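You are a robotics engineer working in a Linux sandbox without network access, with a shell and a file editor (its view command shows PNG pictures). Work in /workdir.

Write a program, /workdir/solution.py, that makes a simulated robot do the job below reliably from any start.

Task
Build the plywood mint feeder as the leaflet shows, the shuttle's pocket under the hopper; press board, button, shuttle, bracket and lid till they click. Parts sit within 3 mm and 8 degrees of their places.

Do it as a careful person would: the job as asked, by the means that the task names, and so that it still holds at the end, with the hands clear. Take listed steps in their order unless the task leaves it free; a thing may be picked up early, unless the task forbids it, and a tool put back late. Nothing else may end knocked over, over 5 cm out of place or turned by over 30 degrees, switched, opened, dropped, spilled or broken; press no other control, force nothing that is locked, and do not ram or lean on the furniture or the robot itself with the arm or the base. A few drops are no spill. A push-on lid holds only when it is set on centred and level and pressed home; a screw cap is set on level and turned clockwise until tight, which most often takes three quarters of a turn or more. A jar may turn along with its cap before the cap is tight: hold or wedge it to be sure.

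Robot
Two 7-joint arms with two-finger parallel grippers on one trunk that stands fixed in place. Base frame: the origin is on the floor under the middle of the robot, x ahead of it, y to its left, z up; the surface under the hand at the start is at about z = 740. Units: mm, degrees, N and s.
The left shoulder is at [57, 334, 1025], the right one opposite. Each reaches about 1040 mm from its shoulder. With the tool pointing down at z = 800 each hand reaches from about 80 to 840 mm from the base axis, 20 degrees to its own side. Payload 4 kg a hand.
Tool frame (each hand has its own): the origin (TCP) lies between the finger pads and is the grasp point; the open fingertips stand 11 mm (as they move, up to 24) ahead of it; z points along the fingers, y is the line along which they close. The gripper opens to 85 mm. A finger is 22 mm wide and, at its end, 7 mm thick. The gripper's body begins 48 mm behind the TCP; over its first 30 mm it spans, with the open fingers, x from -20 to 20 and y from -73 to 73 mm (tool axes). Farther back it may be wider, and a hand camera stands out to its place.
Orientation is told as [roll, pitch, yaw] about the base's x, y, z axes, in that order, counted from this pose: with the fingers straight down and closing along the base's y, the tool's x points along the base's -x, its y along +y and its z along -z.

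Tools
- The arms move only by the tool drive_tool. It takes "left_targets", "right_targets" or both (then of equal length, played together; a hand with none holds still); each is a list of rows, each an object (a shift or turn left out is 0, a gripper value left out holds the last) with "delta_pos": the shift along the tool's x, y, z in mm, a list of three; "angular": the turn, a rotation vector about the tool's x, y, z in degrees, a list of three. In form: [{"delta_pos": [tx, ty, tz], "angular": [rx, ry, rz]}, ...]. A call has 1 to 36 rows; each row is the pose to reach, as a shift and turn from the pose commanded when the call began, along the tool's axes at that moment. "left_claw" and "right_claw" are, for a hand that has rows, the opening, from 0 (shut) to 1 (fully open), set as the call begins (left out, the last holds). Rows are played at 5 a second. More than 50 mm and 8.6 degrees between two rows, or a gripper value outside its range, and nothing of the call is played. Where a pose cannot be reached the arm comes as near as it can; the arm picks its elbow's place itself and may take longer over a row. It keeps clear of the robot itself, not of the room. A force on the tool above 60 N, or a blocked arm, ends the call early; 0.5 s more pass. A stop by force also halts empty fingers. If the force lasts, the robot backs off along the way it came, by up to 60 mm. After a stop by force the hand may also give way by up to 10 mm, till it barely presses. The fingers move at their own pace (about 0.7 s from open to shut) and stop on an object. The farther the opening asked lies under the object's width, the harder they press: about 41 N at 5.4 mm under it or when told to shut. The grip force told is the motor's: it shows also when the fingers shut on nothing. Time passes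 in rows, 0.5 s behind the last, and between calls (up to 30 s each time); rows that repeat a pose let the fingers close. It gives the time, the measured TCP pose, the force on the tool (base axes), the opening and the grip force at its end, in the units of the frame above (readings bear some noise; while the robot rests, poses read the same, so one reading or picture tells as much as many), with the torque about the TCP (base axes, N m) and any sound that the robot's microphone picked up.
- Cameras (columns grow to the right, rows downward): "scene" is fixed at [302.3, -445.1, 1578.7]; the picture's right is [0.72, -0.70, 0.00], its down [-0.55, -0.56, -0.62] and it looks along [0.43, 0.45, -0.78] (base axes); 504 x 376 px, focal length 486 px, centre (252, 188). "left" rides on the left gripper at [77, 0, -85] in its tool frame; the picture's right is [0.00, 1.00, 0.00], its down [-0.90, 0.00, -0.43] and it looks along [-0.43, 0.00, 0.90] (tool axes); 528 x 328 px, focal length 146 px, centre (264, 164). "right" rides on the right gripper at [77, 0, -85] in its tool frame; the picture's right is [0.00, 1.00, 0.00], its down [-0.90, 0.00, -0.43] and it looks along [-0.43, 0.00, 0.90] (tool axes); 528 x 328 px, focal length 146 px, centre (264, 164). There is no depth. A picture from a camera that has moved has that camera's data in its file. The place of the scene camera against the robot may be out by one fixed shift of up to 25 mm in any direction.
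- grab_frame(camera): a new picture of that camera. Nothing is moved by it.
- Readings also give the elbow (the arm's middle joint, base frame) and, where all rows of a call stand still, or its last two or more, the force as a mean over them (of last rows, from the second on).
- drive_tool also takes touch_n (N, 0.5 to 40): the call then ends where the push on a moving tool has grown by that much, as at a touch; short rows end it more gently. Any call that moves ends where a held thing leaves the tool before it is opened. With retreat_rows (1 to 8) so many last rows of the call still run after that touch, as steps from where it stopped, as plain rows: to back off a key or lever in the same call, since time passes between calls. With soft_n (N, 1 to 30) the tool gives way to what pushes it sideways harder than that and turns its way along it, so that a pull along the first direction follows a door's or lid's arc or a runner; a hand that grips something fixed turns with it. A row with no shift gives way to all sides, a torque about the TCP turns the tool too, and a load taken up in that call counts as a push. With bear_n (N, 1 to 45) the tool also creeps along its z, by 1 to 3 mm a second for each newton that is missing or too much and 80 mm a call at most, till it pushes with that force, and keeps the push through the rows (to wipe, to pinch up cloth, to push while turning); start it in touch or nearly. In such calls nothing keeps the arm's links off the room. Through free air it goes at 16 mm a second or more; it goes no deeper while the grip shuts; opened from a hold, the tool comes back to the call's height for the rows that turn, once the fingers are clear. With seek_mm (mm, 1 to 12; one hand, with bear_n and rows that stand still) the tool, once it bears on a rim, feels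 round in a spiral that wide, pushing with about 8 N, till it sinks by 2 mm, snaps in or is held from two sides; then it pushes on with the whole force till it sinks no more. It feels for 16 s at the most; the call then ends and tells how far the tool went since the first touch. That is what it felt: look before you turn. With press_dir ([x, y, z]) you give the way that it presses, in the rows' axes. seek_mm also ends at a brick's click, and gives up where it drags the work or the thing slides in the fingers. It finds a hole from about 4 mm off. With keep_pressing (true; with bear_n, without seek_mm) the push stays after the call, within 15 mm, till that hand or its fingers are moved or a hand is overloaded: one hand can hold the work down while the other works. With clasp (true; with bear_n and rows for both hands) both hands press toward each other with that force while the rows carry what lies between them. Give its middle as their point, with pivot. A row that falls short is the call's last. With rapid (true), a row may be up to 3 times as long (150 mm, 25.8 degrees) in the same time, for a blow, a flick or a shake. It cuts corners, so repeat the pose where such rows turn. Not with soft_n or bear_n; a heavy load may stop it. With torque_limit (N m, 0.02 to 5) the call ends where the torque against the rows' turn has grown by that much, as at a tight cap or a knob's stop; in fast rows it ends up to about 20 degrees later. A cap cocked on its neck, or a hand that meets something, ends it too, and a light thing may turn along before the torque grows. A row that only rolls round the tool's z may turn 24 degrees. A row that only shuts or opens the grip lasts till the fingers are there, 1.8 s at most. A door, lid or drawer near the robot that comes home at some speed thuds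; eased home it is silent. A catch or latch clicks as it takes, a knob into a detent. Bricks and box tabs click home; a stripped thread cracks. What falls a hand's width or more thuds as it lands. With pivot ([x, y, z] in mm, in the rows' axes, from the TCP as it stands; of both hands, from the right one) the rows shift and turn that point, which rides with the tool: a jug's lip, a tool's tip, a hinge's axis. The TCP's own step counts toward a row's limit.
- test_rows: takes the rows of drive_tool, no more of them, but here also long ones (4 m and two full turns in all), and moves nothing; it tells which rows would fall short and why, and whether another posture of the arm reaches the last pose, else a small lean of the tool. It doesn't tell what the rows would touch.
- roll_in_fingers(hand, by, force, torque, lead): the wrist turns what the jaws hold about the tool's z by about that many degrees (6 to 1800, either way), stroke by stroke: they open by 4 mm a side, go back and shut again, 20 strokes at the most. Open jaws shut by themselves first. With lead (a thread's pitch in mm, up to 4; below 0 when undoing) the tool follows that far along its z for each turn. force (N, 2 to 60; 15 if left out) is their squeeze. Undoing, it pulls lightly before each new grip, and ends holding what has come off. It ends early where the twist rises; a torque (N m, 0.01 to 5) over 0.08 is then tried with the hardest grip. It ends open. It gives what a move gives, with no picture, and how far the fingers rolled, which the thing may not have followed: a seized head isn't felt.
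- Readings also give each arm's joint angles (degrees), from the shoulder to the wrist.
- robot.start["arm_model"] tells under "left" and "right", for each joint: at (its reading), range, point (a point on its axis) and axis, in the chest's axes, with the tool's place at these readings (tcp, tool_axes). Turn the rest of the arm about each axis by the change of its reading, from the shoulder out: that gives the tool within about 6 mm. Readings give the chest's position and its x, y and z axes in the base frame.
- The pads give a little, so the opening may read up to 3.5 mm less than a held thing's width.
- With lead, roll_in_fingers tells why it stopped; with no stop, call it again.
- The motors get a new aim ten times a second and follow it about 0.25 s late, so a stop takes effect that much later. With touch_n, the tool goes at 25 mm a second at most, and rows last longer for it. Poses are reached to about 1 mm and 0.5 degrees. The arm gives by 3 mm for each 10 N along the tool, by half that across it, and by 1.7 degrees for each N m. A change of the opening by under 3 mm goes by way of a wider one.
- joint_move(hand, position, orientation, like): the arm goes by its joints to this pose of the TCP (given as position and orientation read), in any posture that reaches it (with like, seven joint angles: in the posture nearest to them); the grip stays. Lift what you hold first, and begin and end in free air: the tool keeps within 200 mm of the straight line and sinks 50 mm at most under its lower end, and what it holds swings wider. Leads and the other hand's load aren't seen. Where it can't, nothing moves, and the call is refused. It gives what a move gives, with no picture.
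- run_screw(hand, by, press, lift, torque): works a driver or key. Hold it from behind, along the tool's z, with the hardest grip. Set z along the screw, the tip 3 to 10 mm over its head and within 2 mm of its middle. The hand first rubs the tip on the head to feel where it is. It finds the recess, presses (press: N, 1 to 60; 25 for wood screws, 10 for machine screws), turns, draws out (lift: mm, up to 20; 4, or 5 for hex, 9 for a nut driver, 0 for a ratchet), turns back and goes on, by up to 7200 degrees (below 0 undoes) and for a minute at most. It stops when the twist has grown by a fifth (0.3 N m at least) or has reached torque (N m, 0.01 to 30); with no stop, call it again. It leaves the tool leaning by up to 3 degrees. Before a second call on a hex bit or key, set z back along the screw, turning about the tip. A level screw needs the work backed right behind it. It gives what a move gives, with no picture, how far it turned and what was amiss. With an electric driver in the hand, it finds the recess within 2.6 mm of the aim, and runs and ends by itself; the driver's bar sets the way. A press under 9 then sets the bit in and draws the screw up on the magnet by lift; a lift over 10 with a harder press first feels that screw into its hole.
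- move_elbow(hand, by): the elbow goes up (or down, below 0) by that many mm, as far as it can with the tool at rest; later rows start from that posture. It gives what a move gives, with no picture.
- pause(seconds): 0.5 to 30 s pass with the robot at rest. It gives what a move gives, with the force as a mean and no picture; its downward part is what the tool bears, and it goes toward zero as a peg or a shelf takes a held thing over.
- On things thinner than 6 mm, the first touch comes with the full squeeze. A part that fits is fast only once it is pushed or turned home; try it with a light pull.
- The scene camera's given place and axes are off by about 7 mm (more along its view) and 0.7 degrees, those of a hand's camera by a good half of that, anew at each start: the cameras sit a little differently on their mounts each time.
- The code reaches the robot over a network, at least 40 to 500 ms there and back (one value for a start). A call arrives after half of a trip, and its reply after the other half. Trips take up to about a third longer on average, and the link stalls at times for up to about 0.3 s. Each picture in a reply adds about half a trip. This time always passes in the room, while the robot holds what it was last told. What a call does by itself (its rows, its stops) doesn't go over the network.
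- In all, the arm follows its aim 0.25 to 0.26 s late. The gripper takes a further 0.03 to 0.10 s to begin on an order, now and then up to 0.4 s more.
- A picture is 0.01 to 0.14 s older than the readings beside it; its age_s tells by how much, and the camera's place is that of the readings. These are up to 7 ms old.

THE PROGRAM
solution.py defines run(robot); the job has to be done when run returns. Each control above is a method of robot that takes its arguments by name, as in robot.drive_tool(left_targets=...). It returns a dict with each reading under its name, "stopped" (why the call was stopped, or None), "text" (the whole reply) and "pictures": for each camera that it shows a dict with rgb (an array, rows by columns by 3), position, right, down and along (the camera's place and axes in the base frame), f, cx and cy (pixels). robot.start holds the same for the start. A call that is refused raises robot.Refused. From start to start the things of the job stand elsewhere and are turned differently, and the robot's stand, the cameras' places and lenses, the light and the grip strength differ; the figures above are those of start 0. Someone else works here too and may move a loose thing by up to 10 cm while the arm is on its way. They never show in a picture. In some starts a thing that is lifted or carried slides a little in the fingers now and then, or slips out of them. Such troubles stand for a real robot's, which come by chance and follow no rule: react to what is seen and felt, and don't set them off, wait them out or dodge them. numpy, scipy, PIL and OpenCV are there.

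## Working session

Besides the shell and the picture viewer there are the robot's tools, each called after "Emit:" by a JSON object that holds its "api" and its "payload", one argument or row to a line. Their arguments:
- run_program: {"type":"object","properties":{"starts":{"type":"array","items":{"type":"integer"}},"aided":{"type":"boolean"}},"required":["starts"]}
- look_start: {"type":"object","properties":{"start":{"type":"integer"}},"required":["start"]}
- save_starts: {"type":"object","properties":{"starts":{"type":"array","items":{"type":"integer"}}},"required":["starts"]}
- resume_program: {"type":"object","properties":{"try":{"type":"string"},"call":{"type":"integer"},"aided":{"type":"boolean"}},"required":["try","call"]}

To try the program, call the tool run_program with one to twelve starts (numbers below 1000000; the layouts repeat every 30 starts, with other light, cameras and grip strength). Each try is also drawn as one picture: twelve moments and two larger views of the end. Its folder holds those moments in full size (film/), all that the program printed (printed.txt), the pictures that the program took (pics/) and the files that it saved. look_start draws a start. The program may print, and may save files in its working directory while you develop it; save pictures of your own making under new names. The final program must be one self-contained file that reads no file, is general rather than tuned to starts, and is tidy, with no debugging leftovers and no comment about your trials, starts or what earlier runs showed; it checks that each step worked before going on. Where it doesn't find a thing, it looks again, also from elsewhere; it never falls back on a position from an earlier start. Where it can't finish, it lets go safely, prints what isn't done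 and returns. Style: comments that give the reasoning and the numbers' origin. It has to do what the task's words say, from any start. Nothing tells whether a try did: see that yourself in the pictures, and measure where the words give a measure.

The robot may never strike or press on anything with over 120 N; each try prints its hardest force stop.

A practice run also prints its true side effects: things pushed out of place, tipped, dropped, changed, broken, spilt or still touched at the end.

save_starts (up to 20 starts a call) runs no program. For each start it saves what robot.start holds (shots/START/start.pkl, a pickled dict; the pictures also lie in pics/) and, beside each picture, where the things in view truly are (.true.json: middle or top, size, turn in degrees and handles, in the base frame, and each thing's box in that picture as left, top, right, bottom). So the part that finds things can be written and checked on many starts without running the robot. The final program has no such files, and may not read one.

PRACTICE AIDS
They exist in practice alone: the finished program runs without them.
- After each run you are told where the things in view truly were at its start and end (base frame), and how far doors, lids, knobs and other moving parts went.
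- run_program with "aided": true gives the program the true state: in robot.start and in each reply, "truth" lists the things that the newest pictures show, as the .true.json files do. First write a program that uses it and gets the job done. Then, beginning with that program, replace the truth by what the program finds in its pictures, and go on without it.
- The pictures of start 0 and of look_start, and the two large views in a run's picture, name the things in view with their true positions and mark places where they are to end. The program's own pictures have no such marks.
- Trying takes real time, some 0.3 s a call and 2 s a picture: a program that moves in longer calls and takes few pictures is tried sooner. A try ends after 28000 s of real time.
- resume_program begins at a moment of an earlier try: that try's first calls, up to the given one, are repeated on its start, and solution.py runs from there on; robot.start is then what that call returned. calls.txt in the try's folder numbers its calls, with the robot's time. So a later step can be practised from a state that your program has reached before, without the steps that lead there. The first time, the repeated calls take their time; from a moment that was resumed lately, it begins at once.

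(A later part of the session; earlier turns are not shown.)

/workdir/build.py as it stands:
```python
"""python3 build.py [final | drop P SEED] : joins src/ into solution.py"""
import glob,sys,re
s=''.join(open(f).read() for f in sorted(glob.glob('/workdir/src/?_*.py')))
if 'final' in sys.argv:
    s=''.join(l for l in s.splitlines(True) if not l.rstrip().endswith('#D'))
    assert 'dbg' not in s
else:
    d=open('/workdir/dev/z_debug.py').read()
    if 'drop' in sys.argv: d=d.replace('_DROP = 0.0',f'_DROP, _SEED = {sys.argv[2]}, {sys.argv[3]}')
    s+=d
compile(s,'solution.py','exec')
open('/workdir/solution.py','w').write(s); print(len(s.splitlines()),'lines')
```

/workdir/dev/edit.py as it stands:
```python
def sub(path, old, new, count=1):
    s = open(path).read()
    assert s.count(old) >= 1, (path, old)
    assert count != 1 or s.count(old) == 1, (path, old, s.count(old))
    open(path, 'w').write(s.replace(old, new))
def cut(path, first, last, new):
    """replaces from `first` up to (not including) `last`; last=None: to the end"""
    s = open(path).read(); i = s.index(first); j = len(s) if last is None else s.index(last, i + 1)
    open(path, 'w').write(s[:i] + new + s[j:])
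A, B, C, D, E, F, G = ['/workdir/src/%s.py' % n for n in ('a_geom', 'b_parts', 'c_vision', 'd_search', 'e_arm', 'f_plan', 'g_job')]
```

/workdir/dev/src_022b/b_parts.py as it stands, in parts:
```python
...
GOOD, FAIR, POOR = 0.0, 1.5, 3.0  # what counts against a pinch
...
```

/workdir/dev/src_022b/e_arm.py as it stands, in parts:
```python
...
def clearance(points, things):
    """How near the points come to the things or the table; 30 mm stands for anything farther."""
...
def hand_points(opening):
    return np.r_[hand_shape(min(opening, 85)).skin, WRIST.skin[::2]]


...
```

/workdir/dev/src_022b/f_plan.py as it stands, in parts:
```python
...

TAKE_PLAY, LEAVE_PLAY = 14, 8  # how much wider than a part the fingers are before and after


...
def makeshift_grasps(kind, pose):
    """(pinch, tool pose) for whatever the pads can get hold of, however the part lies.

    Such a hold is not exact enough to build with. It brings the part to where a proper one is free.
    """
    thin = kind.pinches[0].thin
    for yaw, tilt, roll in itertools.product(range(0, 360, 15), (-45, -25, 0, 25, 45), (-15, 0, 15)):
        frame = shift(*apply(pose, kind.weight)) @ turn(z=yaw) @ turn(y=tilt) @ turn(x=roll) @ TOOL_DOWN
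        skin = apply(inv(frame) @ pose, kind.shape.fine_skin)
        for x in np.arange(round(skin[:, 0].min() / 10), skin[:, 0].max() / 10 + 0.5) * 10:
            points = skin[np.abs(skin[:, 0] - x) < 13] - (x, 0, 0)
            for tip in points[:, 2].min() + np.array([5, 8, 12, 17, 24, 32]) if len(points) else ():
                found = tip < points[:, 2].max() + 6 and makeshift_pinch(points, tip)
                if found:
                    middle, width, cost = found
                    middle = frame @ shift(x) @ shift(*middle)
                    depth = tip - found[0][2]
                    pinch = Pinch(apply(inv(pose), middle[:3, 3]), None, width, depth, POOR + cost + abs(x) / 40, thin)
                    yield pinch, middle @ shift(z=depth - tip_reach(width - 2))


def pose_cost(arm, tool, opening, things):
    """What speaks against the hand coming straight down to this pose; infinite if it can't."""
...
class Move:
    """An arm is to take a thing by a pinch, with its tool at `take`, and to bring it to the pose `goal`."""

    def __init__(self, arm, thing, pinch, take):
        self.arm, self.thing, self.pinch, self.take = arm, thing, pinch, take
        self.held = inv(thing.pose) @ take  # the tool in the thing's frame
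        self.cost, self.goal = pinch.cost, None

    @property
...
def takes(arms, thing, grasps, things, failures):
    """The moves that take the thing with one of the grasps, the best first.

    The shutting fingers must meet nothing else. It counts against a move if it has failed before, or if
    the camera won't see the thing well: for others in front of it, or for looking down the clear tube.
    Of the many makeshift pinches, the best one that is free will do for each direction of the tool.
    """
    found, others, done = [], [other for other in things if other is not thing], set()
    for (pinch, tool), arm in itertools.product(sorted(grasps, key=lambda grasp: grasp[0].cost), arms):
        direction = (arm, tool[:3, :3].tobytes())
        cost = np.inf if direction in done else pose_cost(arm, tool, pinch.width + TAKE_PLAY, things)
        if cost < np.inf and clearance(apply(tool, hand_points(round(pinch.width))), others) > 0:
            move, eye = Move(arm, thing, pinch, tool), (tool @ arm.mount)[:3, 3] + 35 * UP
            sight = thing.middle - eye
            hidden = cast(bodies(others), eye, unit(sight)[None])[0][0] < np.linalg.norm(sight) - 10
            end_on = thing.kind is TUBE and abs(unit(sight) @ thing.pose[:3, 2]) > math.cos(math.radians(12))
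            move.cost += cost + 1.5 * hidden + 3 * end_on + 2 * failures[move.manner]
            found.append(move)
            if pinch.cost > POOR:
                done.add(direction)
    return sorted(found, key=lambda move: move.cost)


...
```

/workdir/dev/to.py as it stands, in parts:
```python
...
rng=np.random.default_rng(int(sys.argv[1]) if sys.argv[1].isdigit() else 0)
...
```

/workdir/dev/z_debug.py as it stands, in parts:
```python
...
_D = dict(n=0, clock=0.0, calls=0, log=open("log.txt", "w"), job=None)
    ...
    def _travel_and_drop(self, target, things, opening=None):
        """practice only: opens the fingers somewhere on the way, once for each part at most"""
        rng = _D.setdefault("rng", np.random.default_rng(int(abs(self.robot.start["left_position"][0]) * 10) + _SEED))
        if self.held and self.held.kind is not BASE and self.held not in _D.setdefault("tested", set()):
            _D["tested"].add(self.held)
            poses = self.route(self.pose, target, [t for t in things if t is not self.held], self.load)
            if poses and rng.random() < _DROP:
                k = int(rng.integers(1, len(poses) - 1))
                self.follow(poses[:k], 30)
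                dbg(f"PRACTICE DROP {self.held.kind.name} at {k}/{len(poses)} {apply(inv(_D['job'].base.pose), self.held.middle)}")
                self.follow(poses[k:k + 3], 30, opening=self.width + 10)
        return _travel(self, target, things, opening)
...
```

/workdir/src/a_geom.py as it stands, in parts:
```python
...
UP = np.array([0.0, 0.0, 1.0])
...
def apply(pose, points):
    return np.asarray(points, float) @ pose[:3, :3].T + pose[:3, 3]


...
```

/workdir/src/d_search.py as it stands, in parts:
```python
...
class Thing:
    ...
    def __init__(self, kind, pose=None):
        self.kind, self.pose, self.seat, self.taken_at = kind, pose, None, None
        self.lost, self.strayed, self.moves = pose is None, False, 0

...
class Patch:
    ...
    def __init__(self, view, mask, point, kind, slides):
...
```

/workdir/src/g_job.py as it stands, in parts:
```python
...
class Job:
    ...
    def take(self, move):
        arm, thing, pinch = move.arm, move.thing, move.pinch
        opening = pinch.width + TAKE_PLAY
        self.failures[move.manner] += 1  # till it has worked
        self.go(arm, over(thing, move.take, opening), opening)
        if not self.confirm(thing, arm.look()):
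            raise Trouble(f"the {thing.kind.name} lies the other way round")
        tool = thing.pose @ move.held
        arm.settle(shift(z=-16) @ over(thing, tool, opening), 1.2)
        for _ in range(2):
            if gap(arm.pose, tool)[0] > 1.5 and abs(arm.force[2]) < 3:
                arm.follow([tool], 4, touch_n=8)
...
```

```bash
cd /workdir && cat > /tmp/p.py <<'EOF'
exec(open('/workdir/dev/edit.py').read())
sub(F,'''TAKE_PLAY, LEAVE_PLAY = 14, 8  # how much wider than a part the fingers are before and after
''','''# How much wider than a part the fingers are: to take it, where there is room and where not, and to leave it.
TAKE_PLAYS, LEAVE_PLAY = (14, 6), 8
''')
sub(F,'''    def __init__(self, arm, thing, pinch, take):
        self.arm, self.thing, self.pinch, self.take = arm, thing, pinch, take
''','''    def __init__(self, arm, thing, pinch, take, play):
        self.arm, self.thing, self.pinch, self.take = arm, thing, pinch, take
        self.opening = pinch.width + play
''')
sub(F,"        self.cost, self.goal = pinch.cost, None\n","        self.cost, self.goal = pinch.cost + 2 * (play < TAKE_PLAYS[0]), None\n")
cut(F,"    for (pinch, tool), arm in itertools.product(sorted(grasps","            sight = thing.middle - eye",'''    grasps = sorted(grasps, key=lambda grasp: grasp[0].cost)
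    for play, (pinch, tool), arm in itertools.product(TAKE_PLAYS, grasps, arms):
        direction = (arm, tool[:3, :3].tobytes(), pinch if pinch.cost < POOR else None)
        cost = np.inf if direction in done else pose_cost(arm, tool, pinch.width + play, things)
        if cost < np.inf and clearance(apply(tool, hand_points(round(pinch.width))), others) > 0:
            move, eye = Move(arm, thing, pinch, tool, play), (tool @ arm.mount)[:3, 3] + 35 * UP
''')
sub(F,'''            if pinch.cost > POOR:
                done.add(direction)
''','''            done.add(direction)
''')
sub(F,"(-45, -25, 0, 25, 45), (-15, 0, 15)","(-60, -45, -25, 0, 25, 45, 60), (-15, 0, 15)")
sub(G,'''        arm, thing, pinch = move.arm, move.thing, move.pinch
        opening = pinch.width + TAKE_PLAY
''','''        arm, thing, pinch, opening = move.arm, move.thing, move.pinch, move.opening
''')
sub('/workdir/dev/z_debug.py',"k = int(rng.integers(1, len(poses) - 1))","""near = [k for k in range(1, len(poses) - 1) if np.linalg.norm((poses[k][:3, 3] - _D['job'].base.middle)[:2]) < 110]
                k = int(rng.choice(near)) if near and _SEED % 2 == 0 else int(rng.integers(1, len(poses) - 1))""")
EOF
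python3 /tmp/p.py; grep -n "TAKE_PLAY\b" src/*.py; export OMP_NUM_THREADS=1; (timeout 570 python3 dev/to3.py 023_start10:29:cup 023_start19:22:servo  > /tmp/o1.txt 2>&1 & timeout 570 python3 dev/to3.py 023_start6:106:bracket  023_start6:78:bracket > /tmp/o2.txt 2>&1; wait); cat /tmp/o1.txt /tmp/o2.txt
```

```text
023_start10:29:cup 0.64 e0.9 2 [  66. -275.   29.] l p0.0 w45 t0/2 c1.0 OK 2s
023_start19:22:servo 0.35 e3.6 59 [-36.  23.  38.] r p5.5 w22 t59/0 c7.0 -> 0>0 | r p0.0 w12 t0/0 c0.7 OK 26s
023_start6:106:bracket 0.31 e3.7 11 [28.  6. 22.] there is no way to take the bracket FAIL 66s
023_start6:78:bracket 0.54 e1.6 90 [44. -7. 31.] r p5.1 w63 t65/29 c7.3 -> 9>9 | l p0.0 w34 t15/7 c1.2 OK 56s
```

```bash
cd /workdir && python3 build.py drop 0.4 2
```

```text
2288 lines
```

Emit:
{"api": "run_program", "payload": {
  "starts": [11,12,13,17,4,6,10,19],
  "aided": true
}}

```text
start 11: the program ran to its end; ended at 1617 s after 760 calls; force stops 0; side effects: none; picture: runs/024_start11/film.png
truly, at the start (base frame, mm): feeder base middle [691.0, -45.0, 769.0], turned -166.0 degrees; micro servo middle [543.0, 112.0, 757.0], turned 18.0 degrees; catch cup middle [710.0, -197.0, 755.0], turned 154.0 degrees; feeder wall middle [650.0, 245.0, 783.0], turned -90.0 degrees; feeder wall middle [650.0, 190.0, 783.0], turned -90.0 degrees; feeder deck middle [626.0, -411.0, 754.0], turned -70.0 degrees; hopper tube middle [400.0, -264.0, 782.0], turned 47.0 degrees; feeder controller board middle [756.0, 165.0, 745.0], turned -125.0 degrees; feed button middle [638.0, -179.0, 751.0], turned 102.0 degrees; mint shuttle middle [458.0, -50.0, 749.0], turned -56.0 degrees; hopper bracket middle [478.0, -343.0, 748.0], turned 114.0 degrees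; hopper lid middle [798.0, -281.0, 746.0], turned 78.0 degrees
truly, at the end (base frame, mm): feeder base middle [401.0, 81.0, 769.0], turned 179.0 degrees; catch cup middle [432.0, 59.0, 770.0], turned -178.0 degrees; feeder wall middle [477.0, 46.0, 783.0], turned -1.0 degrees; feeder wall middle [325.0, 48.0, 783.0], turned -1.0 degrees; feeder deck middle [395.0, 53.0, 830.0], turned -175.0 degrees; hopper tube middle [400.0, -264.0, 782.0], turned 47.0 degrees; feeder controller board middle [440.0, 116.0, 764.0], turned 179.0 degrees; feed button middle [350.0, 117.0, 768.0], turned -71.0 degrees; hopper bracket middle [478.0, -343.0, 748.0], turned 114.0 degrees; hopper lid middle [798.0, -281.0, 746.0], turned 78.0 degrees
Trying again: the part left the fingers.
Trying again: the part left the fingers.
Trying again: the part left the fingers.
Trying again: the deck is not where it was.
Trying again: the part left the fingers.
Trying again: the shuttle did not go into its place.
Trying again: the shuttle did not go into its place.
Trying again: the shuttle did not go into its place.
Trying again: the shuttle did not go into its place.
Giving up: the shuttle did not go into its place.
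Not put in: shuttle, bracket, tube, lid

start 12: the program ran to its end; ended at 1296 s after 546 calls; force stops 0; side effects: none; picture: runs/024_start12/film.png
truly, at the start (base frame, mm): feeder base middle [500.0, -164.0, 769.0], turned 43.0 degrees; micro servo middle [593.0, 22.0, 757.0], turned 67.0 degrees; catch cup middle [611.0, 246.0, 755.0], turned 47.0 degrees; feeder wall middle [600.0, 145.0, 783.0], turned -90.0 degrees; feeder wall middle [600.0, 90.0, 783.0], turned -90.0 degrees; feeder deck middle [591.0, -452.0, 759.0], turned 104.0 degrees; hopper tube middle [533.0, 9.0, 782.0], turned -101.0 degrees; feeder controller board middle [504.0, 157.0, 745.0], turned -87.0 degrees; feed button middle [658.0, -44.0, 751.0], turned 128.0 degrees; mint shuttle middle [416.0, -413.0, 749.0], turned -39.0 degrees; hopper bracket middle [700.0, -443.0, 748.0], turned -11.0 degrees; hopper lid middle [659.0, -111.0, 746.0], turned 164.0 degrees
truly, at the end (base frame, mm): feeder base middle [360.0, -1.0, 769.0], turned 90.0 degrees
Trying again: the part left the fingers.
Trying again: the part left the fingers.
Trying again: the part left the fingers.
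Trying again: the part left the fingers.
Trying again: the part left the fingers.
Trying again: stopped in row 3 (right hand): the held thing left the tool; the commanded pose is now the measured one.
Trying again: the part left the fingers.
The feeder is built.

start 13: the program ran to its end; ended at 1070 s after 476 calls; force stops 0; side effects: none; picture: runs/024_start13/film.png
truly, at the start (base frame, mm): feeder base middle [588.0, 163.0, 769.0], turned 91.0 degrees; micro servo middle [720.0, 195.0, 757.0], turned 58.0 degrees; catch cup middle [346.0, -16.0, 755.0], turned 58.0 degrees; feeder wall middle [600.0, 345.0, 783.0], turned -90.0 degrees; feeder wall middle [600.0, 290.0, 783.0], turned -90.0 degrees; feeder deck middle [613.0, -242.0, 756.0], turned 95.0 degrees; hopper tube middle [379.0, -240.0, 782.0], turned 74.0 degrees; feeder controller board middle [429.0, 157.0, 745.0], turned -19.0 degrees; feed button middle [779.0, -252.0, 751.0], turned -115.0 degrees; mint shuttle middle [499.0, -207.0, 749.0], turned -123.0 degrees; hopper bracket middle [726.0, 59.0, 748.0], turned -129.0 degrees; hopper lid middle [458.0, 14.0, 746.0], turned 138.0 degrees
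truly, at the end (base frame, mm): feeder base middle [581.0, 1.0, 769.0], turned 90.0 degrees; catch cup middle [559.0, -30.0, 770.0], turned 43.0 degrees; feeder wall middle [547.0, 77.0, 783.0], turned -90.0 degrees; feeder deck middle [547.0, 1.0, 820.0], turned 90.0 degrees; hopper tube middle [551.0, 23.0, 870.0], turned 29.0 degrees; feeder controller board middle [617.0, -38.0, 764.0], turned 90.0 degrees; feed button middle [617.0, 53.0, 768.0], turned -85.0 degrees; mint shuttle middle [534.0, 21.0, 829.0], turned 89.0 degrees; hopper bracket middle [551.0, 36.0, 829.0], turned 89.0 degrees; hopper lid middle [551.0, 23.0, 910.0], turned -68.0 degrees; yellow banana plug middle [442.0, -645.0, 746.0], turned -90.0 degrees
Trying again: the fingers did not close on the deck.
Trying again: the part left the fingers.
Trying again: the part left the fingers.
Trying again: the part left the fingers.
Trying again: the part left the fingers.
Trying again: the lid lies the other way round.
The feeder is built.

start 17: the program ran to its end; ended at 1254 s after 563 calls; force stops 0; side effects: none; picture: runs/024_start17/film.png
truly, at the start (base frame, mm): feeder base middle [658.0, -59.0, 769.0], turned -90.0 degrees; micro servo middle [525.0, -89.0, 757.0], turned -81.0 degrees; catch cup middle [522.0, -166.0, 755.0], turned -117.0 degrees; feeder wall middle [650.0, 245.0, 783.0], turned -90.0 degrees; feeder wall middle [650.0, 190.0, 783.0], turned -90.0 degrees; feeder deck middle [744.0, -412.0, 747.0], turned -167.0 degrees; hopper tube middle [616.0, 114.0, 782.0], turned 23.0 degrees; feeder controller board middle [533.0, 267.0, 745.0], turned 123.0 degrees; feed button middle [757.0, -246.0, 751.0], turned 89.0 degrees; mint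 shuttle middle [386.0, -293.0, 749.0], turned 14.0 degrees; hopper bracket middle [820.0, -224.0, 748.0], turned -91.0 degrees; hopper lid middle [760.0, -191.0, 746.0], turned -12.0 degrees
truly, at the end (base frame, mm): feeder base middle [402.0, 0.0, 769.0], turned -90.0 degrees; catch cup middle [424.0, 31.0, 770.0], turned -148.0 degrees; feeder wall middle [437.0, 76.0, 783.0], turned -90.0 degrees; feeder wall middle [436.0, -76.0, 783.0], turned -90.0 degrees; feeder deck middle [437.0, 0.0, 820.0], turned -90.0 degrees; hopper tube middle [433.0, -22.0, 870.0], turned 10.0 degrees; feeder controller board middle [366.0, 38.0, 764.0], turned -91.0 degrees; feed button middle [366.0, -52.0, 768.0], turned 167.0 degrees; mint shuttle middle [450.0, -20.0, 829.0], turned -91.0 degrees; hopper bracket middle [433.0, -35.0, 829.0], turned -90.0 degrees; hopper lid middle [433.0, -22.0, 910.0], turned 18.0 degrees; yellow banana plug middle [492.0, -745.0, 746.0], turned -90.0 degrees
Trying again: the part left the fingers.
Trying again: the cup is not where it was.
Trying again: the part left the fingers.
Trying again: the servo is not where it was.
Trying again: the part left the fingers.
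Trying again: stopped in row 1 (left hand): the held thing left the tool; the commanded pose is now the measured one.
Trying again: the part left the fingers.
Trying again: the part left the fingers.
The feeder is built.

start 4: the program ran to its end; ended at 1518 s after 692 calls; force stops 0; side effects: none; picture: runs/024_start4/film.png
truly, at the start (base frame, mm): feeder base middle [643.0, 30.0, 769.0], turned -93.0 degrees; micro servo middle [686.0, 410.0, 757.0], turned 17.0 degrees; catch cup middle [497.0, 134.0, 755.0], turned 17.0 degrees; feeder wall middle [650.0, 345.0, 783.0], turned -90.0 degrees; feeder wall middle [650.0, 290.0, 783.0], turned -90.0 degrees; feeder deck middle [630.0, -205.0, 759.0], turned -90.0 degrees; hopper tube middle [624.0, -342.0, 782.0], turned 149.0 degrees; feeder controller board middle [442.0, 37.0, 745.0], turned 24.0 degrees; feed button middle [488.0, -317.0, 751.0], turned -129.0 degrees; mint shuttle middle [435.0, -194.0, 749.0], turned 32.0 degrees; hopper bracket middle [807.0, -331.0, 748.0], turned 118.0 degrees; hopper lid middle [755.0, -136.0, 746.0], turned 75.0 degrees
truly, at the end (base frame, mm): feeder base middle [580.0, -1.0, 769.0], turned -90.0 degrees; catch cup middle [601.0, 30.0, 770.0], turned 14.0 degrees; feeder wall middle [615.0, -77.0, 783.0], turned -90.0 degrees; feeder wall middle [614.0, 75.0, 783.0], turned -90.0 degrees; feeder deck middle [615.0, -1.0, 820.0], turned -90.0 degrees; hopper tube middle [610.0, -23.0, 870.0], turned 180.0 degrees; feeder controller board middle [544.0, 37.0, 764.0], turned -90.0 degrees; feed button middle [545.0, -53.0, 768.0], turned 19.0 degrees; mint shuttle middle [627.0, -20.0, 829.0], turned -93.0 degrees; hopper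 bracket middle [611.0, -36.0, 829.0], turned -89.0 degrees; hopper lid middle [610.0, -23.0, 910.0], turned -29.0 degrees; yellow banana plug middle [492.0, -645.0, 746.0], turned -90.0 degrees
Trying again: the base is not where it was.
Trying again: the part left the fingers.
Trying again: the part left the fingers.
Trying again: the part left the fingers.
Trying again: the part left the fingers.
Trying again: the part left the fingers.
Trying again: the part left the fingers.
Trying again: the part left the fingers.
Trying again: the lid lies the other way round.
Trying again: the lid lies the other way round.
The feeder is built.

start 6: the program ran to its end; ended at 1318 s after 505 calls; force stops 0; side effects: none; picture: runs/024_start6/film.png
truly, at the start (base frame, mm): feeder base middle [643.0, -169.0, 769.0], turned -14.0 degrees; micro servo middle [781.0, 87.0, 757.0], turned -83.0 degrees; catch cup middle [705.0, 41.0, 755.0], turned -121.0 degrees; feeder wall middle [700.0, 195.0, 783.0], turned -90.0 degrees; feeder wall middle [700.0, 140.0, 783.0], turned -90.0 degrees; feeder deck middle [720.0, -468.0, 754.0], turned 105.0 degrees; hopper tube middle [813.0, -475.0, 782.0], turned 77.0 degrees; feeder controller board middle [576.0, 6.0, 745.0], turned 66.0 degrees; feed button middle [480.0, -83.0, 751.0], turned -16.0 degrees; mint shuttle middle [553.0, -414.0, 749.0], turned 125.0 degrees; hopper bracket middle [514.0, -313.0, 748.0], turned 59.0 degrees; hopper lid middle [471.0, -223.0, 746.0], turned -52.0 degrees
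truly, at the end (base frame, mm): feeder base middle [421.0, 41.0, 769.0], turned 0.0 degrees; catch cup middle [390.0, 63.0, 770.0], turned 178.0 degrees; feeder wall middle [345.0, 75.0, 783.0], turned 180.0 degrees; feeder wall middle [497.0, 75.0, 783.0], turned 180.0 degrees; feeder deck middle [421.0, 74.0, 820.0], turned 0.0 degrees; hopper tube middle [443.0, 70.0, 870.0], turned 144.0 degrees; feeder controller board middle [382.0, 5.0, 764.0], turned 0.0 degrees; feed button middle [473.0, 5.0, 768.0], turned -176.0 degrees; mint shuttle middle [441.0, 89.0, 829.0], turned 0.0 degrees; hopper bracket middle [457.0, 70.0, 829.0], turned 0.0 degrees; hopper lid middle [443.0, 70.0, 910.0], turned -50.0 degrees
Trying again: the part left the fingers.
Trying again: the button is not where it was.
Trying again: the part left the fingers.
Trying again: the part left the fingers.
Trying again: the part left the fingers.
Trying again: the part left the fingers.
Trying again: the part left the fingers.
Trying again: the part left the fingers.
The feeder is built.

start 10: the program ran to its end; ended at 1811 s after 536 calls; force stops 0; side effects: none; picture: runs/024_start10/film.png
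truly, at the start (base frame, mm): feeder base middle [759.0, -35.0, 769.0], turned 89.0 degrees; micro servo middle [623.0, 95.0, 757.0], turned 173.0 degrees; catch cup middle [747.0, 310.0, 755.0], turned 137.0 degrees; feeder wall middle [700.0, 245.0, 783.0], turned -90.0 degrees; feeder wall middle [700.0, 190.0, 783.0], turned -90.0 degrees; feeder deck middle [684.0, -345.0, 759.0], turned 99.0 degrees; hopper tube middle [526.0, -210.0, 782.0], turned -81.0 degrees; feeder controller board middle [603.0, -131.0, 745.0], turned -130.0 degrees; feed button middle [511.0, -149.0, 751.0], turned 112.0 degrees; mint shuttle middle [593.0, -305.0, 749.0], turned 6.0 degrees; hopper bracket middle [731.0, -185.0, 748.0], turned -77.0 degrees; hopper lid middle [655.0, 148.0, 746.0], turned -10.0 degrees
truly, at the end (base frame, mm): feeder base middle [541.0, 49.0, 769.0], turned 122.0 degrees; micro servo middle [493.0, 26.0, 807.0], turned 122.0 degrees; catch cup middle [538.0, 10.0, 770.0], turned 123.0 degrees; feeder wall middle [552.0, -34.0, 783.0], turned -58.0 degrees; feeder wall middle [515.0, 73.0, 758.0], turned 170.0 degrees; feeder deck middle [427.0, 28.0, 747.0], turned -55.0 degrees; hopper tube middle [526.0, -210.0, 782.0], turned -81.0 degrees; feeder controller board middle [592.0, 35.0, 764.0], turned 122.0 degrees; feed button middle [544.0, 112.0, 768.0], turned 128.0 degrees; mint shuttle middle [593.0, -305.0, 749.0], turned 6.0 degrees; hopper bracket middle [731.0, -185.0, 748.0], turned -77.0 degrees; hopper lid middle [655.0, 148.0, 746.0], turned -10.0 degrees; yellow banana plug middle [542.0, -745.0, 746.0], turned -90.0 degrees
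Trying again: the part left the fingers.
Trying again: the wall was not found.
Trying again: the part left the fingers.
Trying again: the wall was not found.
Trying again: the wall was not found.
Trying again: the wall was not found.
Trying again: the wall was not found.
Giving up: the wall was not found.
Not put in: wall, deck, shuttle, bracket, tube, lid

start 19: the program ran to its end; ended at 4831 s after 1622 calls; force stops 0; side effects: none; picture: runs/024_start19/film.png
truly, at the start (base frame, mm): feeder base middle [592.0, -61.0, 769.0], turned 89.0 degrees; micro servo middle [718.0, -50.0, 757.0], turned 172.0 degrees; catch cup middle [377.0, -87.0, 755.0], turned -150.0 degrees; feeder wall middle [600.0, 245.0, 783.0], turned -90.0 degrees; feeder wall middle [600.0, 190.0, 783.0], turned -90.0 degrees; feeder deck middle [578.0, -373.0, 757.0], turned -88.0 degrees; hopper tube middle [800.0, -357.0, 782.0], turned 97.0 degrees; feeder controller board middle [706.0, 105.0, 745.0], turned 138.0 degrees; feed button middle [384.0, -285.0, 751.0], turned -173.0 degrees; mint shuttle middle [478.0, -241.0, 749.0], turned -42.0 degrees; hopper bracket middle [728.0, -316.0, 748.0], turned 104.0 degrees; hopper lid middle [590.0, 80.0, 746.0], turned 131.0 degrees
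truly, at the end (base frame, mm): feeder base middle [478.0, -12.0, 769.0], turned 124.0 degrees; micro servo middle [431.0, -37.0, 807.0], turned 124.0 degrees; catch cup middle [478.0, -50.0, 770.0], turned -152.0 degrees; feeder wall middle [432.0, 22.0, 758.0], turned 4.0 degrees; feeder wall middle [493.0, -94.0, 783.0], turned -56.0 degrees; feeder deck middle [474.0, 18.0, 791.0], turned 155.0 degrees; hopper tube middle [800.0, -357.0, 782.0], turned 97.0 degrees; feeder controller board middle [530.0, -24.0, 765.0], turned 125.0 degrees; mint shuttle middle [478.0, -241.0, 749.0], turned -42.0 degrees; hopper bracket middle [728.0, -316.0, 748.0], turned 104.0 degrees; hopper lid middle [589.0, 80.0, 746.0], turned 131.0 degrees; yellow banana plug middle [442.0, -745.0, 746.0], turned -90.0 degrees
Trying again: the part left the fingers.
Trying again: the part left the fingers.
Trying again: the part left the fingers.
Trying again: the part left the fingers.
Trying again: the part left the fingers.
Trying again: the part left the fingers.
The wall has come out of its place.
Trying again: the right hand can't bring the wall to its place.
Trying again: the right hand can't bring the wall to its place.
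Trying again: the right hand can't bring the wall to its place.
Trying again: the right hand can't bring the wall to its place.
Trying again: the right hand can't bring the wall to its place.
Trying again: the right hand can't bring the wall to its place.
Trying again: the right hand can't bring the wall to its place.
Trying again: the deck is not where it was.
Trying again: the deck does not look right in its place.
Trying again: the deck does not look right in its place.
Trying again: the fingers did not close on the deck.
Trying again: the deck was not found.
Trying again: the deck was not found.
Trying again: the fingers did not close on the deck.
Trying again: the deck does not look right in its place.
Trying again: the fingers did not close on the deck.
Trying again: the deck is not where it was.
Trying again: the deck lies the other way round.
Trying again: the deck does not look right in its place.
Trying again: the deck does not look right in its place.
Trying again: the fingers did not close on the deck.
Trying again: the deck was not found.
Trying again: the fingers did not close on the deck.
Trying again: the deck was not found.
Trying again: the deck was not found.
Trying again: the deck was not found.
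Giving up: the deck was not found.
Not put in: deck, shuttle, bracket, tube, lid
```

```bash
cd /workdir; python3 dev/ev.py 024 | sed "s/'[a-z]* False [^']*', //g" | cut -c1-400 | sed 's/the right hand can.t bring the wall to its place/nobring/g'
```

```text
== 10 BAD: ['board True <T [  5.8 -51.6  -0. ] y2 t0/0>', 'button True <T [  5.7 -48.9   1.5] y0 t0/0>', 'cup True <T [  3.6 -50.3  -0. ] y0 t0/0>', 'servo True <T [  3.6 -50.5   1. ] y2 t0/0>', 'wall True <T [  3.5 -52.3  -0. ] y2 t0/0>', 'lid False <T [  11.  -228.9 -163.4] y0 t0/0>'] 
  [341] DROP wall [ 69.4 -23.6  98.5] f:wall 0.17 e263 t87/9; f:wall 0.07 e318 t0/4; f:wall 0.09 e323 t0/139; !the wall was not found! f:wall 0.19 e274 t87/166; f:wall 0.06 e311 t0/7; f:wall 0.74 e378 t0/89; take wall 134/44 p4.3; down 90; take wall 75/15 p1.5; down 90; take wall 45/45 p1.5; 
  [852] slip f:wall 0.16 e117 t90/89; f:wall 0.15 e117 t90/89; f:wall 0.16 e117 t90/89; !the wall was not found! f:wall 0.17 e118 t90/91; f:wall 0.16 e117 t90/90; f:wall 0.17 e117 t90/90; !the wall was not found! f:wall 0.16 e117 t90/90; f:wall 0.15 e117 t90/90; f:wall 0.16 e117 t90/89; !the wall was not found! f:wall 0.16 e117 t90/89; f:wall 0.15 e124 t90/90; f:wall 0.16 e117 t90/90; !the wall wa
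== 11 BAD: ['servo True <T [ 0.2 -1.2  1. ] y-0 t5/0>', 'deck True <T [ 5.9 -6.2 10. ] y6 t0/0>', 'lid False <T [-422.7  327.4 -163.4] y0 t0/0>'] down 0; take board 0/0 p0.0; 
  [240] DROP button [ 29.3 -14.1  74.7] f:button 0.65 e1 t54/57; take button 30/23 p0.0; down 0; take button 0/0 p0.0; 
  [489] DROP wall [-75.9  36.6  77.8] f:wall 0.66 e1 t71/70; take wall 30/41 p0.0; 
  [633] DROP wall [-96.7 -47.5 123.6] f:wall 0.90 e1 t90/89; take wall 30/60 p1.5; !the deck is not where it was! f:deck 0.93 e1 t0/0; take deck 0/0 p0.0; 
  [832] DROP shuttle [-18.  100.6 107.3] f:shuttle 0.80 e2 t25/25; take shuttle 1/27 p4.8; down 0; take shuttle 15/15 p0.0; !the shuttle did not go into its place! down 0; take shuttle 15/15 p0.0; !the shuttle did not go into its place! down 0; take shuttle 15/15 p0.0; !the shuttle did not go into its place! down 0; take shuttle 15/15 p0.0; !the shuttle did not go into its place! down 0; take shut
== 12 ok 
  [162] DROP board [ 49.3 -88.7  60.5] f:board 0.71 e1 t15/15; take board 0/15 p0.0; 
  [251] slip f:board 0.62 e1 t11/11; take board 0/11 p0.0; 
  [384] DROP button [ 52.4 -36.7  57.4] f:button 0.66 e1 t103/102; take button 75/26 p0.0; down 30; f:button 0.78 e1 t0/0; take button 0/0 p0.0; 
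  [631] DROP servo [ 7.2 26.4 97.2] f:servo 0.67 e1 t90/92; take servo 90/3 p1.5; down 30; f:servo 0.60 e1 t90/90; take servo 60/30 p1.5; down 0; take servo 0/0 p0.0; 
  [813] slip 
  [814] slip f:servo 0.68 e0 t0/0; take servo 0/0 p0.0; 
  [1079] DROP tube [  11.4 -121.    86.6] f:tube 1.00 e1 t0/0; take tube 0/0 p0.0;
== 13 ok !the fingers did not close on the deck! f:deck 0.88 e0 t14/14; take deck 1/15 p5.0; 
  [407] DROP deck [-241.3  -40.3   40.8] f:deck 0.89 e1 t15/15; take deck 0/15 p4.8; 
  [476] slip f:deck 0.92 e1 t0/0; take deck 0/1 p0.0; 
  [546] slip f:shuttle 0.84 e1 t0/0; take shuttle 0/0 p0.0; 
  [706] DROP lid [ 19.6  53.1 199.4] f:lid 0.07 e365 t180/16; f:lid 0.54 e1 t180/0; !the lid lies the other way round! take lid 135/45 p0.0; down 70; f:lid 0.69 e1 t90/90; take lid 75/13 p0.0; down 30; f:lid 0.77 e0 t0/0; take lid 0/0 p0.0;
== 17 ok 
  [184] DROP button [93.  43.3 59.2] f:button 0.68 e1 t90/92; take button 45/48 p0.0; down 0; take button 0/0 p0.0; !the cup is not where it was! f:cup 0.78 e0 t0/0; take cup 0/0 p0.0; 
  [365] DROP cup [ 76.2 106.3  70.8] f:cup 0.60 e0 t25/26; take cup 15/13 p0.0; !the servo is not where it was! f:servo 0.67 e1 t90/92; take servo 60/31 p1.5; down 0; take servo 0/0 p0.0; 
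  [603] slip 
  [604] slip f:wall 0.80 e1 t0/0; take wall 0/0 p0.0; 
  [647] slip f:wall 0.71 e0 t74/74; take wall 75/1 p0.0; down 79; f:wall 0.94 e1 t90/90; take wall 60/29 p1.5; 
  [824] DROP deck [ 46.4  69.  112.2] f:deck 0.91 e1 t177/177; take deck 120/57 p0.0; down 55; f:deck 0.93 e1 t0/0; take deck 0/0 p0.0; down 9; take bracket 15/6 p0.0;
== 19 BAD: ['board True <T [-7.5  3.1  1. ] y6 t0/0>', 'button True <T [-7.  10.2  1.5] y0 t0/0>', 'cup True <T [-12.3   3.2  -0. ] y0 t0/0>', 'servo True <T [-14.4   6.7   1. ] y5 t0/0>', 'wall True <T [-13.   -0.3  -0. ] y5 t0/0>', 'wall True <T [-34.   -4.1 -25. ] y65 t90/0>', 'lid False <T [  -6.6 -165.4 -163.4] y0 t0/0>'] 
  [138] DROP board [ -35.1 -115.8   48.8] f:board 0.57 e1 t9/9; take board 0/10 p0.0; 
  [254] DROP button [ 32.2 -15.4  73.8] f:button 0.68 e1 t180/178; take button 133/46 p4.3; down 70; f:button 0.72 e1 t56/57; take button 15/41 p0.0; 
  [481] DROP servo [-62.7 -39.   80.8] f:servo 0.62 e0 t90/90; take servo 90/3 p4.2; down 30; f:servo 0.57 e1 t90/92; take servo 60/30 p1.5; down 0; take servo 0/0 p0.0; 
  [719] DROP wall [-22.8 -36.3 103.2] f:wall 0.62 e1 t10/8; take wall 0/10 p0.0; 
  [844] DROP wall [ 98.7 -44.7  90.4] f:wall 0.49 e1 t90/90; take wall 105/16 p0.0; down 90; f:wall 0.92 e1 t90/90; take wall 105/15 p1.5; down 90; take wall 75/16 p1.5; down 90; take wall 75/16 p1.5; down 90; take wall 45/45 p1.5; 
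  [1108] DROP deck [  0.4  32.5 113.6] f:deck 0.88 e0 t6/6; OUT OF PLACE wall 0.55 1.71 <T [-2.3 -0.1  5.3] y-2 t15/8> down 46; f:wall 0.95 e0 t90/90; take wall 60/29 p1.5; !nobring! down 90; take wall 60/29 p1.5; !nobring! down 90; take wall 60/29 p1.5; !nobring! down 90; tak
== 4 ok !the base is not where it was! f:base 0.78 e1 t0/0; take base 15/15 p0.0; 
  [142] DROP board [-39.  -68.8  50.4] f:board 0.64 e2 t23/25; take board 7/26 p4.6; down 0; take board 0/0 p0.0; 
  [273] DROP button [ 78.1 -43.2  56.3] f:button 0.71 e2 t54/58; take button 45/17 p0.0; down 0; take button 0/0 p0.0; 
  [434] DROP servo [ 5.6 53.4 97.8] f:servo 0.64 e1 t90/90; take servo 90/3 p4.2; down 30; f:servo 0.61 e1 t90/91; take servo 91/4 p4.0; down 30; f:servo 0.61 e1 t90/89; take servo 60/30 p1.5; down 0; take servo 0/0 p0.0; 
  [774] DROP wall [ 49.9  35.8 139.1] f:wall 0.60 e2 t0/0; take wall 0/0 p0.0; 
  [929] DROP deck [ -0.1  33.2 114.9] f:deck 0.84 e1 t0/1; take shuttle 15/15 p0.0; 
  [1008] DROP shuttle [ 18.9  47.7 115.9] f:shuttle 0.78 e1 t0/1; take bracket 30/22 p0.0; down 9; take bracket 15/6 p0.0; 
  [1194] DROP lid [ 59.5  76.  183.7] f:lid 0.70 e2 t180/0; !the lid lies the other way round! take lid 135/45 p0.0; down 70; f:lid 0.75 e1 t90/91; !the lid lies the other way round! take lid 75/14 p0.0; down 30; f:lid 0.80 e1 t0/0; take lid 15/15 p0.0;
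== 6 BAD: ['servo True?'] 
  [186] DROP board [112.6 -34.4  52.1] f:board 0.62 e1 t17/19; take board 19/3 p4.7; down 0; take board 0/0 p0.0; !the button is not where it was! f:button 0.74 e1 t0/0; take button 0/0 p0.0; 
  [387] DROP button [  -1.2 -100.9   51. ] f:button 0.66 e1 t54/58; take button 30/31 p0.0; down 0; take button 0/0 p0.0; 
  [622] DROP wall [75.9 34.4 74.4] f:wall 0.74 e1 t0/0; take deck 15/11 p0.0; 
  [697] DROP deck [  1.   34.1 113.7] f:deck 0.86 e1 t0/0; take shuttle 15/15 p0.0; 
  [830] DROP bracket [ 49.7 -59.  108.1] f:bracket 0.00 e-1 ; f:bracket 0.51 e1 t8/8; take bracket 15/7 p0.0; 
  [1035] DROP tube [ 21.4  31.2 162.2] f:tube 0.75 e1 t0/0; take lid 0/0 p0.0; 
  [1146] DROP lid [ 21.3  30.9 198.4] f:lid 0.84 e1 t23/24; take lid 15/7 p0.0;
```

```bash
cd /workdir && grep -n -A14 "take deck" runs/024_start11/log.txt | cut -c1-200 | head -24; grep -n "inspect \(deck\|servo\|wall\)" runs/024_start11/log.txt | tail -8 | cut -c1-170; grep -n -A16 "take shuttle" runs/024_start11/log.txt | sed -n 18,42p | cut -c1-190
```

```text
123:(v71)[786/325] take deck right tilt 0/0 pinch 0.0 w 58 cost 1.1 off [-0.4 -0.7 -0.8]
124-[788/327]   grip taken deck o 58.1 f 29.8 0.63 | 0.90 [ 0.6  0.2 -0. ] [-0.   0.3  0.1] <T [0.5 1.  0.7] y-0 t0/0>
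125-(v72)[797/331]   grip hover deck o 58.1 f 29.4 0.87 | 0.86 [ 0.  -0.  -0.1] [ 0. -0.  0.] | 0.87 [ 0.1 -0.  -0.1] [-0.  -0.2  0. ] <T [ 0.4 -0.2  0.4] y0 t0/0>
126-(v73)[797/331]   base 0.71 shift [ 0.6 -0.3] turn 0.00 <T [-0.3  0.5 -0.5] y-0 t0/0>
127-[800/333]   settled: [ 0.1 -0.2 12.6] [ 0.1 -0.2  0.1] F [ 1.3 -0.7 -0.8] o 58.1 
128-[804/334]   5 N: [-0.6 -0.6  0.6] [-0.2 -0.1  0.1] F [ 0.3 -1.1  4.5] o 58.1 
129-[812/340]   base 0.79 shift [-0.1  0.2] turn -0.02 <T [-0.2  0.4 -0.5] y-0 t0/0>
130-[812/340]   seated deck 0.87 misfit 0.23 [-0.1 -0.3  0.6] [-0.3 -0.2 -0. ] <T [-0.   0.1 -0.6] y-0 t0/0> <T [ 0.1  0.3 -0. ] y-0 t0/0>
131-(v74)(v75)[822/343] confirm shuttle [0.68] moved [1.1 0.8] False <T [1.2 0.8 0.2] y0 t0/0>
132-(v76)[827/346] take shuttle right tilt 15/15 pinch 0.0 w 15 cost 1.1 off [0.  0.1 0.6]
133-[828/348]   grip taken shuttle o 14.7 f 30.2 0.13 | 0.26 [-0.1 -1.2  0. ] [ 0.  -1.3 -1.4] <T [ 1.2  1.7 -0.2] y0 t0/0>
134-(v77)[832/349] PRACTICE DROP shuttle at 11/26 [-18.  100.6 107.3]
135-[833/350] TROUBLE the part left the fingers
136-[852/358] find again shuttle 0.80 (array([456.9,  20. , 760.6]), -82, 25) <T [ 1.6  0.1 -1.1] y-1 t25/25>
137-(v78)(v79)(v80)[893/367]   base 0.85 shift [-0.1  0.4] turn 0.05 <T [-0.1 -0.  -0.5] y-0 t0/0>
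88:[557/236]   inspect servo 0.59 misfit 0.13 showing 273 <T [ 0.4 -0.   0.7] y-0 t0/1>
108:[682/283]   inspect servo 0.62 misfit 0.14 showing 269 <T [0.3 0.3 0.6] y0 t0/0>
109:[682/283]   inspect wall 0.67 misfit 0.17 showing 457 <T [ 0.5 -0.1 -0.4] y-0 t0/0>
141:[893/367]   inspect servo 0.48 misfit 0.31 showing 54 <T [0.8 0.2 1.1] y-1 t0/1>
142:[893/367]   inspect wall 0.75 misfit 0.68 showing 97 <T [-0.9  1.4  0.6] y1 t0/2>
143:[893/367]   inspect wall 0.67 misfit 0.37 showing 101 <T [-0.4  0.7  0.9] y-1 t0/2>
144:[893/367]   inspect deck 0.81 misfit 0.19 showing 441 <T [ 0.1 -0.5 -0.3] y-0 t0/1>
149-(v86)[964/384] set down shuttle lean 0 off [0.2 0.1 3. ] force [-2.4 -0.8  4. ]
150-[967/387] confirm shuttle [0.65, 0.55] moved [1.1 1.2] False <T [ 0.5 -0.1  0.2] y-0 t0/0>
151-(v87)[979/391] confirm shuttle [0.58, 0.46] moved [1.  0.9] False <T [0.3 1.1 0.2] y1 t0/0>
152:(v88)[984/394] take shuttle right tilt 15/15 pinch 0.0 w 15 cost 1.2 off [-0.2 -0.4  0.2]
153-[986/396]   grip taken shuttle o 14.6 f 30.2 0.33 | 0.44 [ 0.6 -0.1  0. ] [-0.5 -1.   0.8] <T [ 0.9  1.3 -0.1] y1 t0/0>
154-(v89)[995/400]   grip hover shuttle o 14.6 f 29.5 0.32 | 0.29 [-0.  -0.  -0.4] [-0.  0.  0.] | 0.43 [-2.9  0.   2.5] [-0.   1.7  0. ] <T [ 1.6  0.4 -0.3] y1 t0/0>
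155-(v90)[995/400]   base 0.79 shift [-0.  -0.7] turn -0.08 <T [-0.1  0.7 -0.5] y-0 t0/0>
156-[1005/407]   settled: [-0.4 -0.   9.1] [-0.1  0.2  0.1] F [ 1.9  1.2 20.9] o 14.6 
157-[1009/408]   5 N: [1.8 2.  9.5] [ 0.5 -0.2  0.1] F [-0.4  0.5  5.8] o 14.6 
158-[1012/411]   grip hover shuttle o 14.6 f 30.0 0.35 | 0.31 [-0.  -0.  -0.4] [-0.  0.  0.] | 0.46 [-3.1  0.   2.7] [-0.   1.4  0. ] <T [ 0.7  0.7 -0.6] y1 t0/0>
159-(v91)[1012/411]   base 0.74 shift [0.2 0.1] turn 0.02 <T [-0.3 -0.4 -0.5] y-0 t0/0>
160-[1022/418]   settled: [-0.5 -0.1  9. ] [-0.1 -0.   0.1] F [ 1.   0.8 21.4] o 14.6 
161-[1026/419]   5 N: [1.8 1.9 9.8] [ 0.4 -0.4  0.1] F [1.2 0.  5.1] o 14.6 
162-[1029/422]   grip hover shuttle o 14.6 f 29.8 0.27 | 0.21 [-0.  -0.  -2.2] [-0.  0.  0.] | *0.43 [-3.2  0.   2.6] [-0.   1.4  0. ] <T [ 1.7  0.4 -0.7] y1 t0/0>
163-(v92)[1029/422]   base 0.74 shift [-0.2  0.1] turn -0.08 <T [-0.1 -0.5 -0.5] y-0 t0/0>
164-[1031/423]   settled: [2.2 0.1 7.5] [0.  0.2 0. ] F [0.2 0.4 1. ] o 14.6 
165-[1035/424]   5 N: [ 1.4 -0.4  7.3] [-0.3  0.3  0.1] F [ 0.4 -0.8  5.7] o 14.6 
166-[1038/427]   grip hover shuttle o 14.6 f 29.6 0.44 | 0.44 [-0.  0. -0.] [-0.  0.  0.] | 0.44 [-0.4  0.   0.4] [-0.  -0.1 -0. ] <T [ 4.8  1.1 -3.4] y1 t1/0>
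167-(v93)[1038/427]   base 0.76 shift [ 0.  -0.2] turn 0.08 <T [-0.1 -0.3 -0.5] y-0 t0/0>
168-[1047/433]   settled: [-1.5 -0.1  7.3] [ 0.   0.2 -0. ] F [ 0.3 -1.   3. ] o 14.6 
--
192:(v100)[1121/472] take shuttle right tilt 15/15 pinch 0.0 w 15 cost 0.9 off [ 0.8 -0.2  1.1]
193-[1122/474]   grip taken shuttle o 14.3 f 29.6 0.40 | 0.53 [0.7 0.1 0. ] [-0.   0.2  0.3] <T [ 1.9  0.2 -0.6] y1 t0/0>
194-(v101)[1128/477]   grip hover shuttle o 14.3 f 30.1 0.34 | 0.34 [-0.  -0.  -0.5] [ 0.  0. -0.] | 0.36 [-4.3 -0.   5.1] [ 0.  -0.2  0. ] <T [ 1.7  1.1 -0.3] y1 t0/0>
195-(v102)[1128/477]   base 0.86 shift [-0.1 -0.1] turn -0.04 <T [ 0.1  0.6 -0.5] y-0 t0/0>
```

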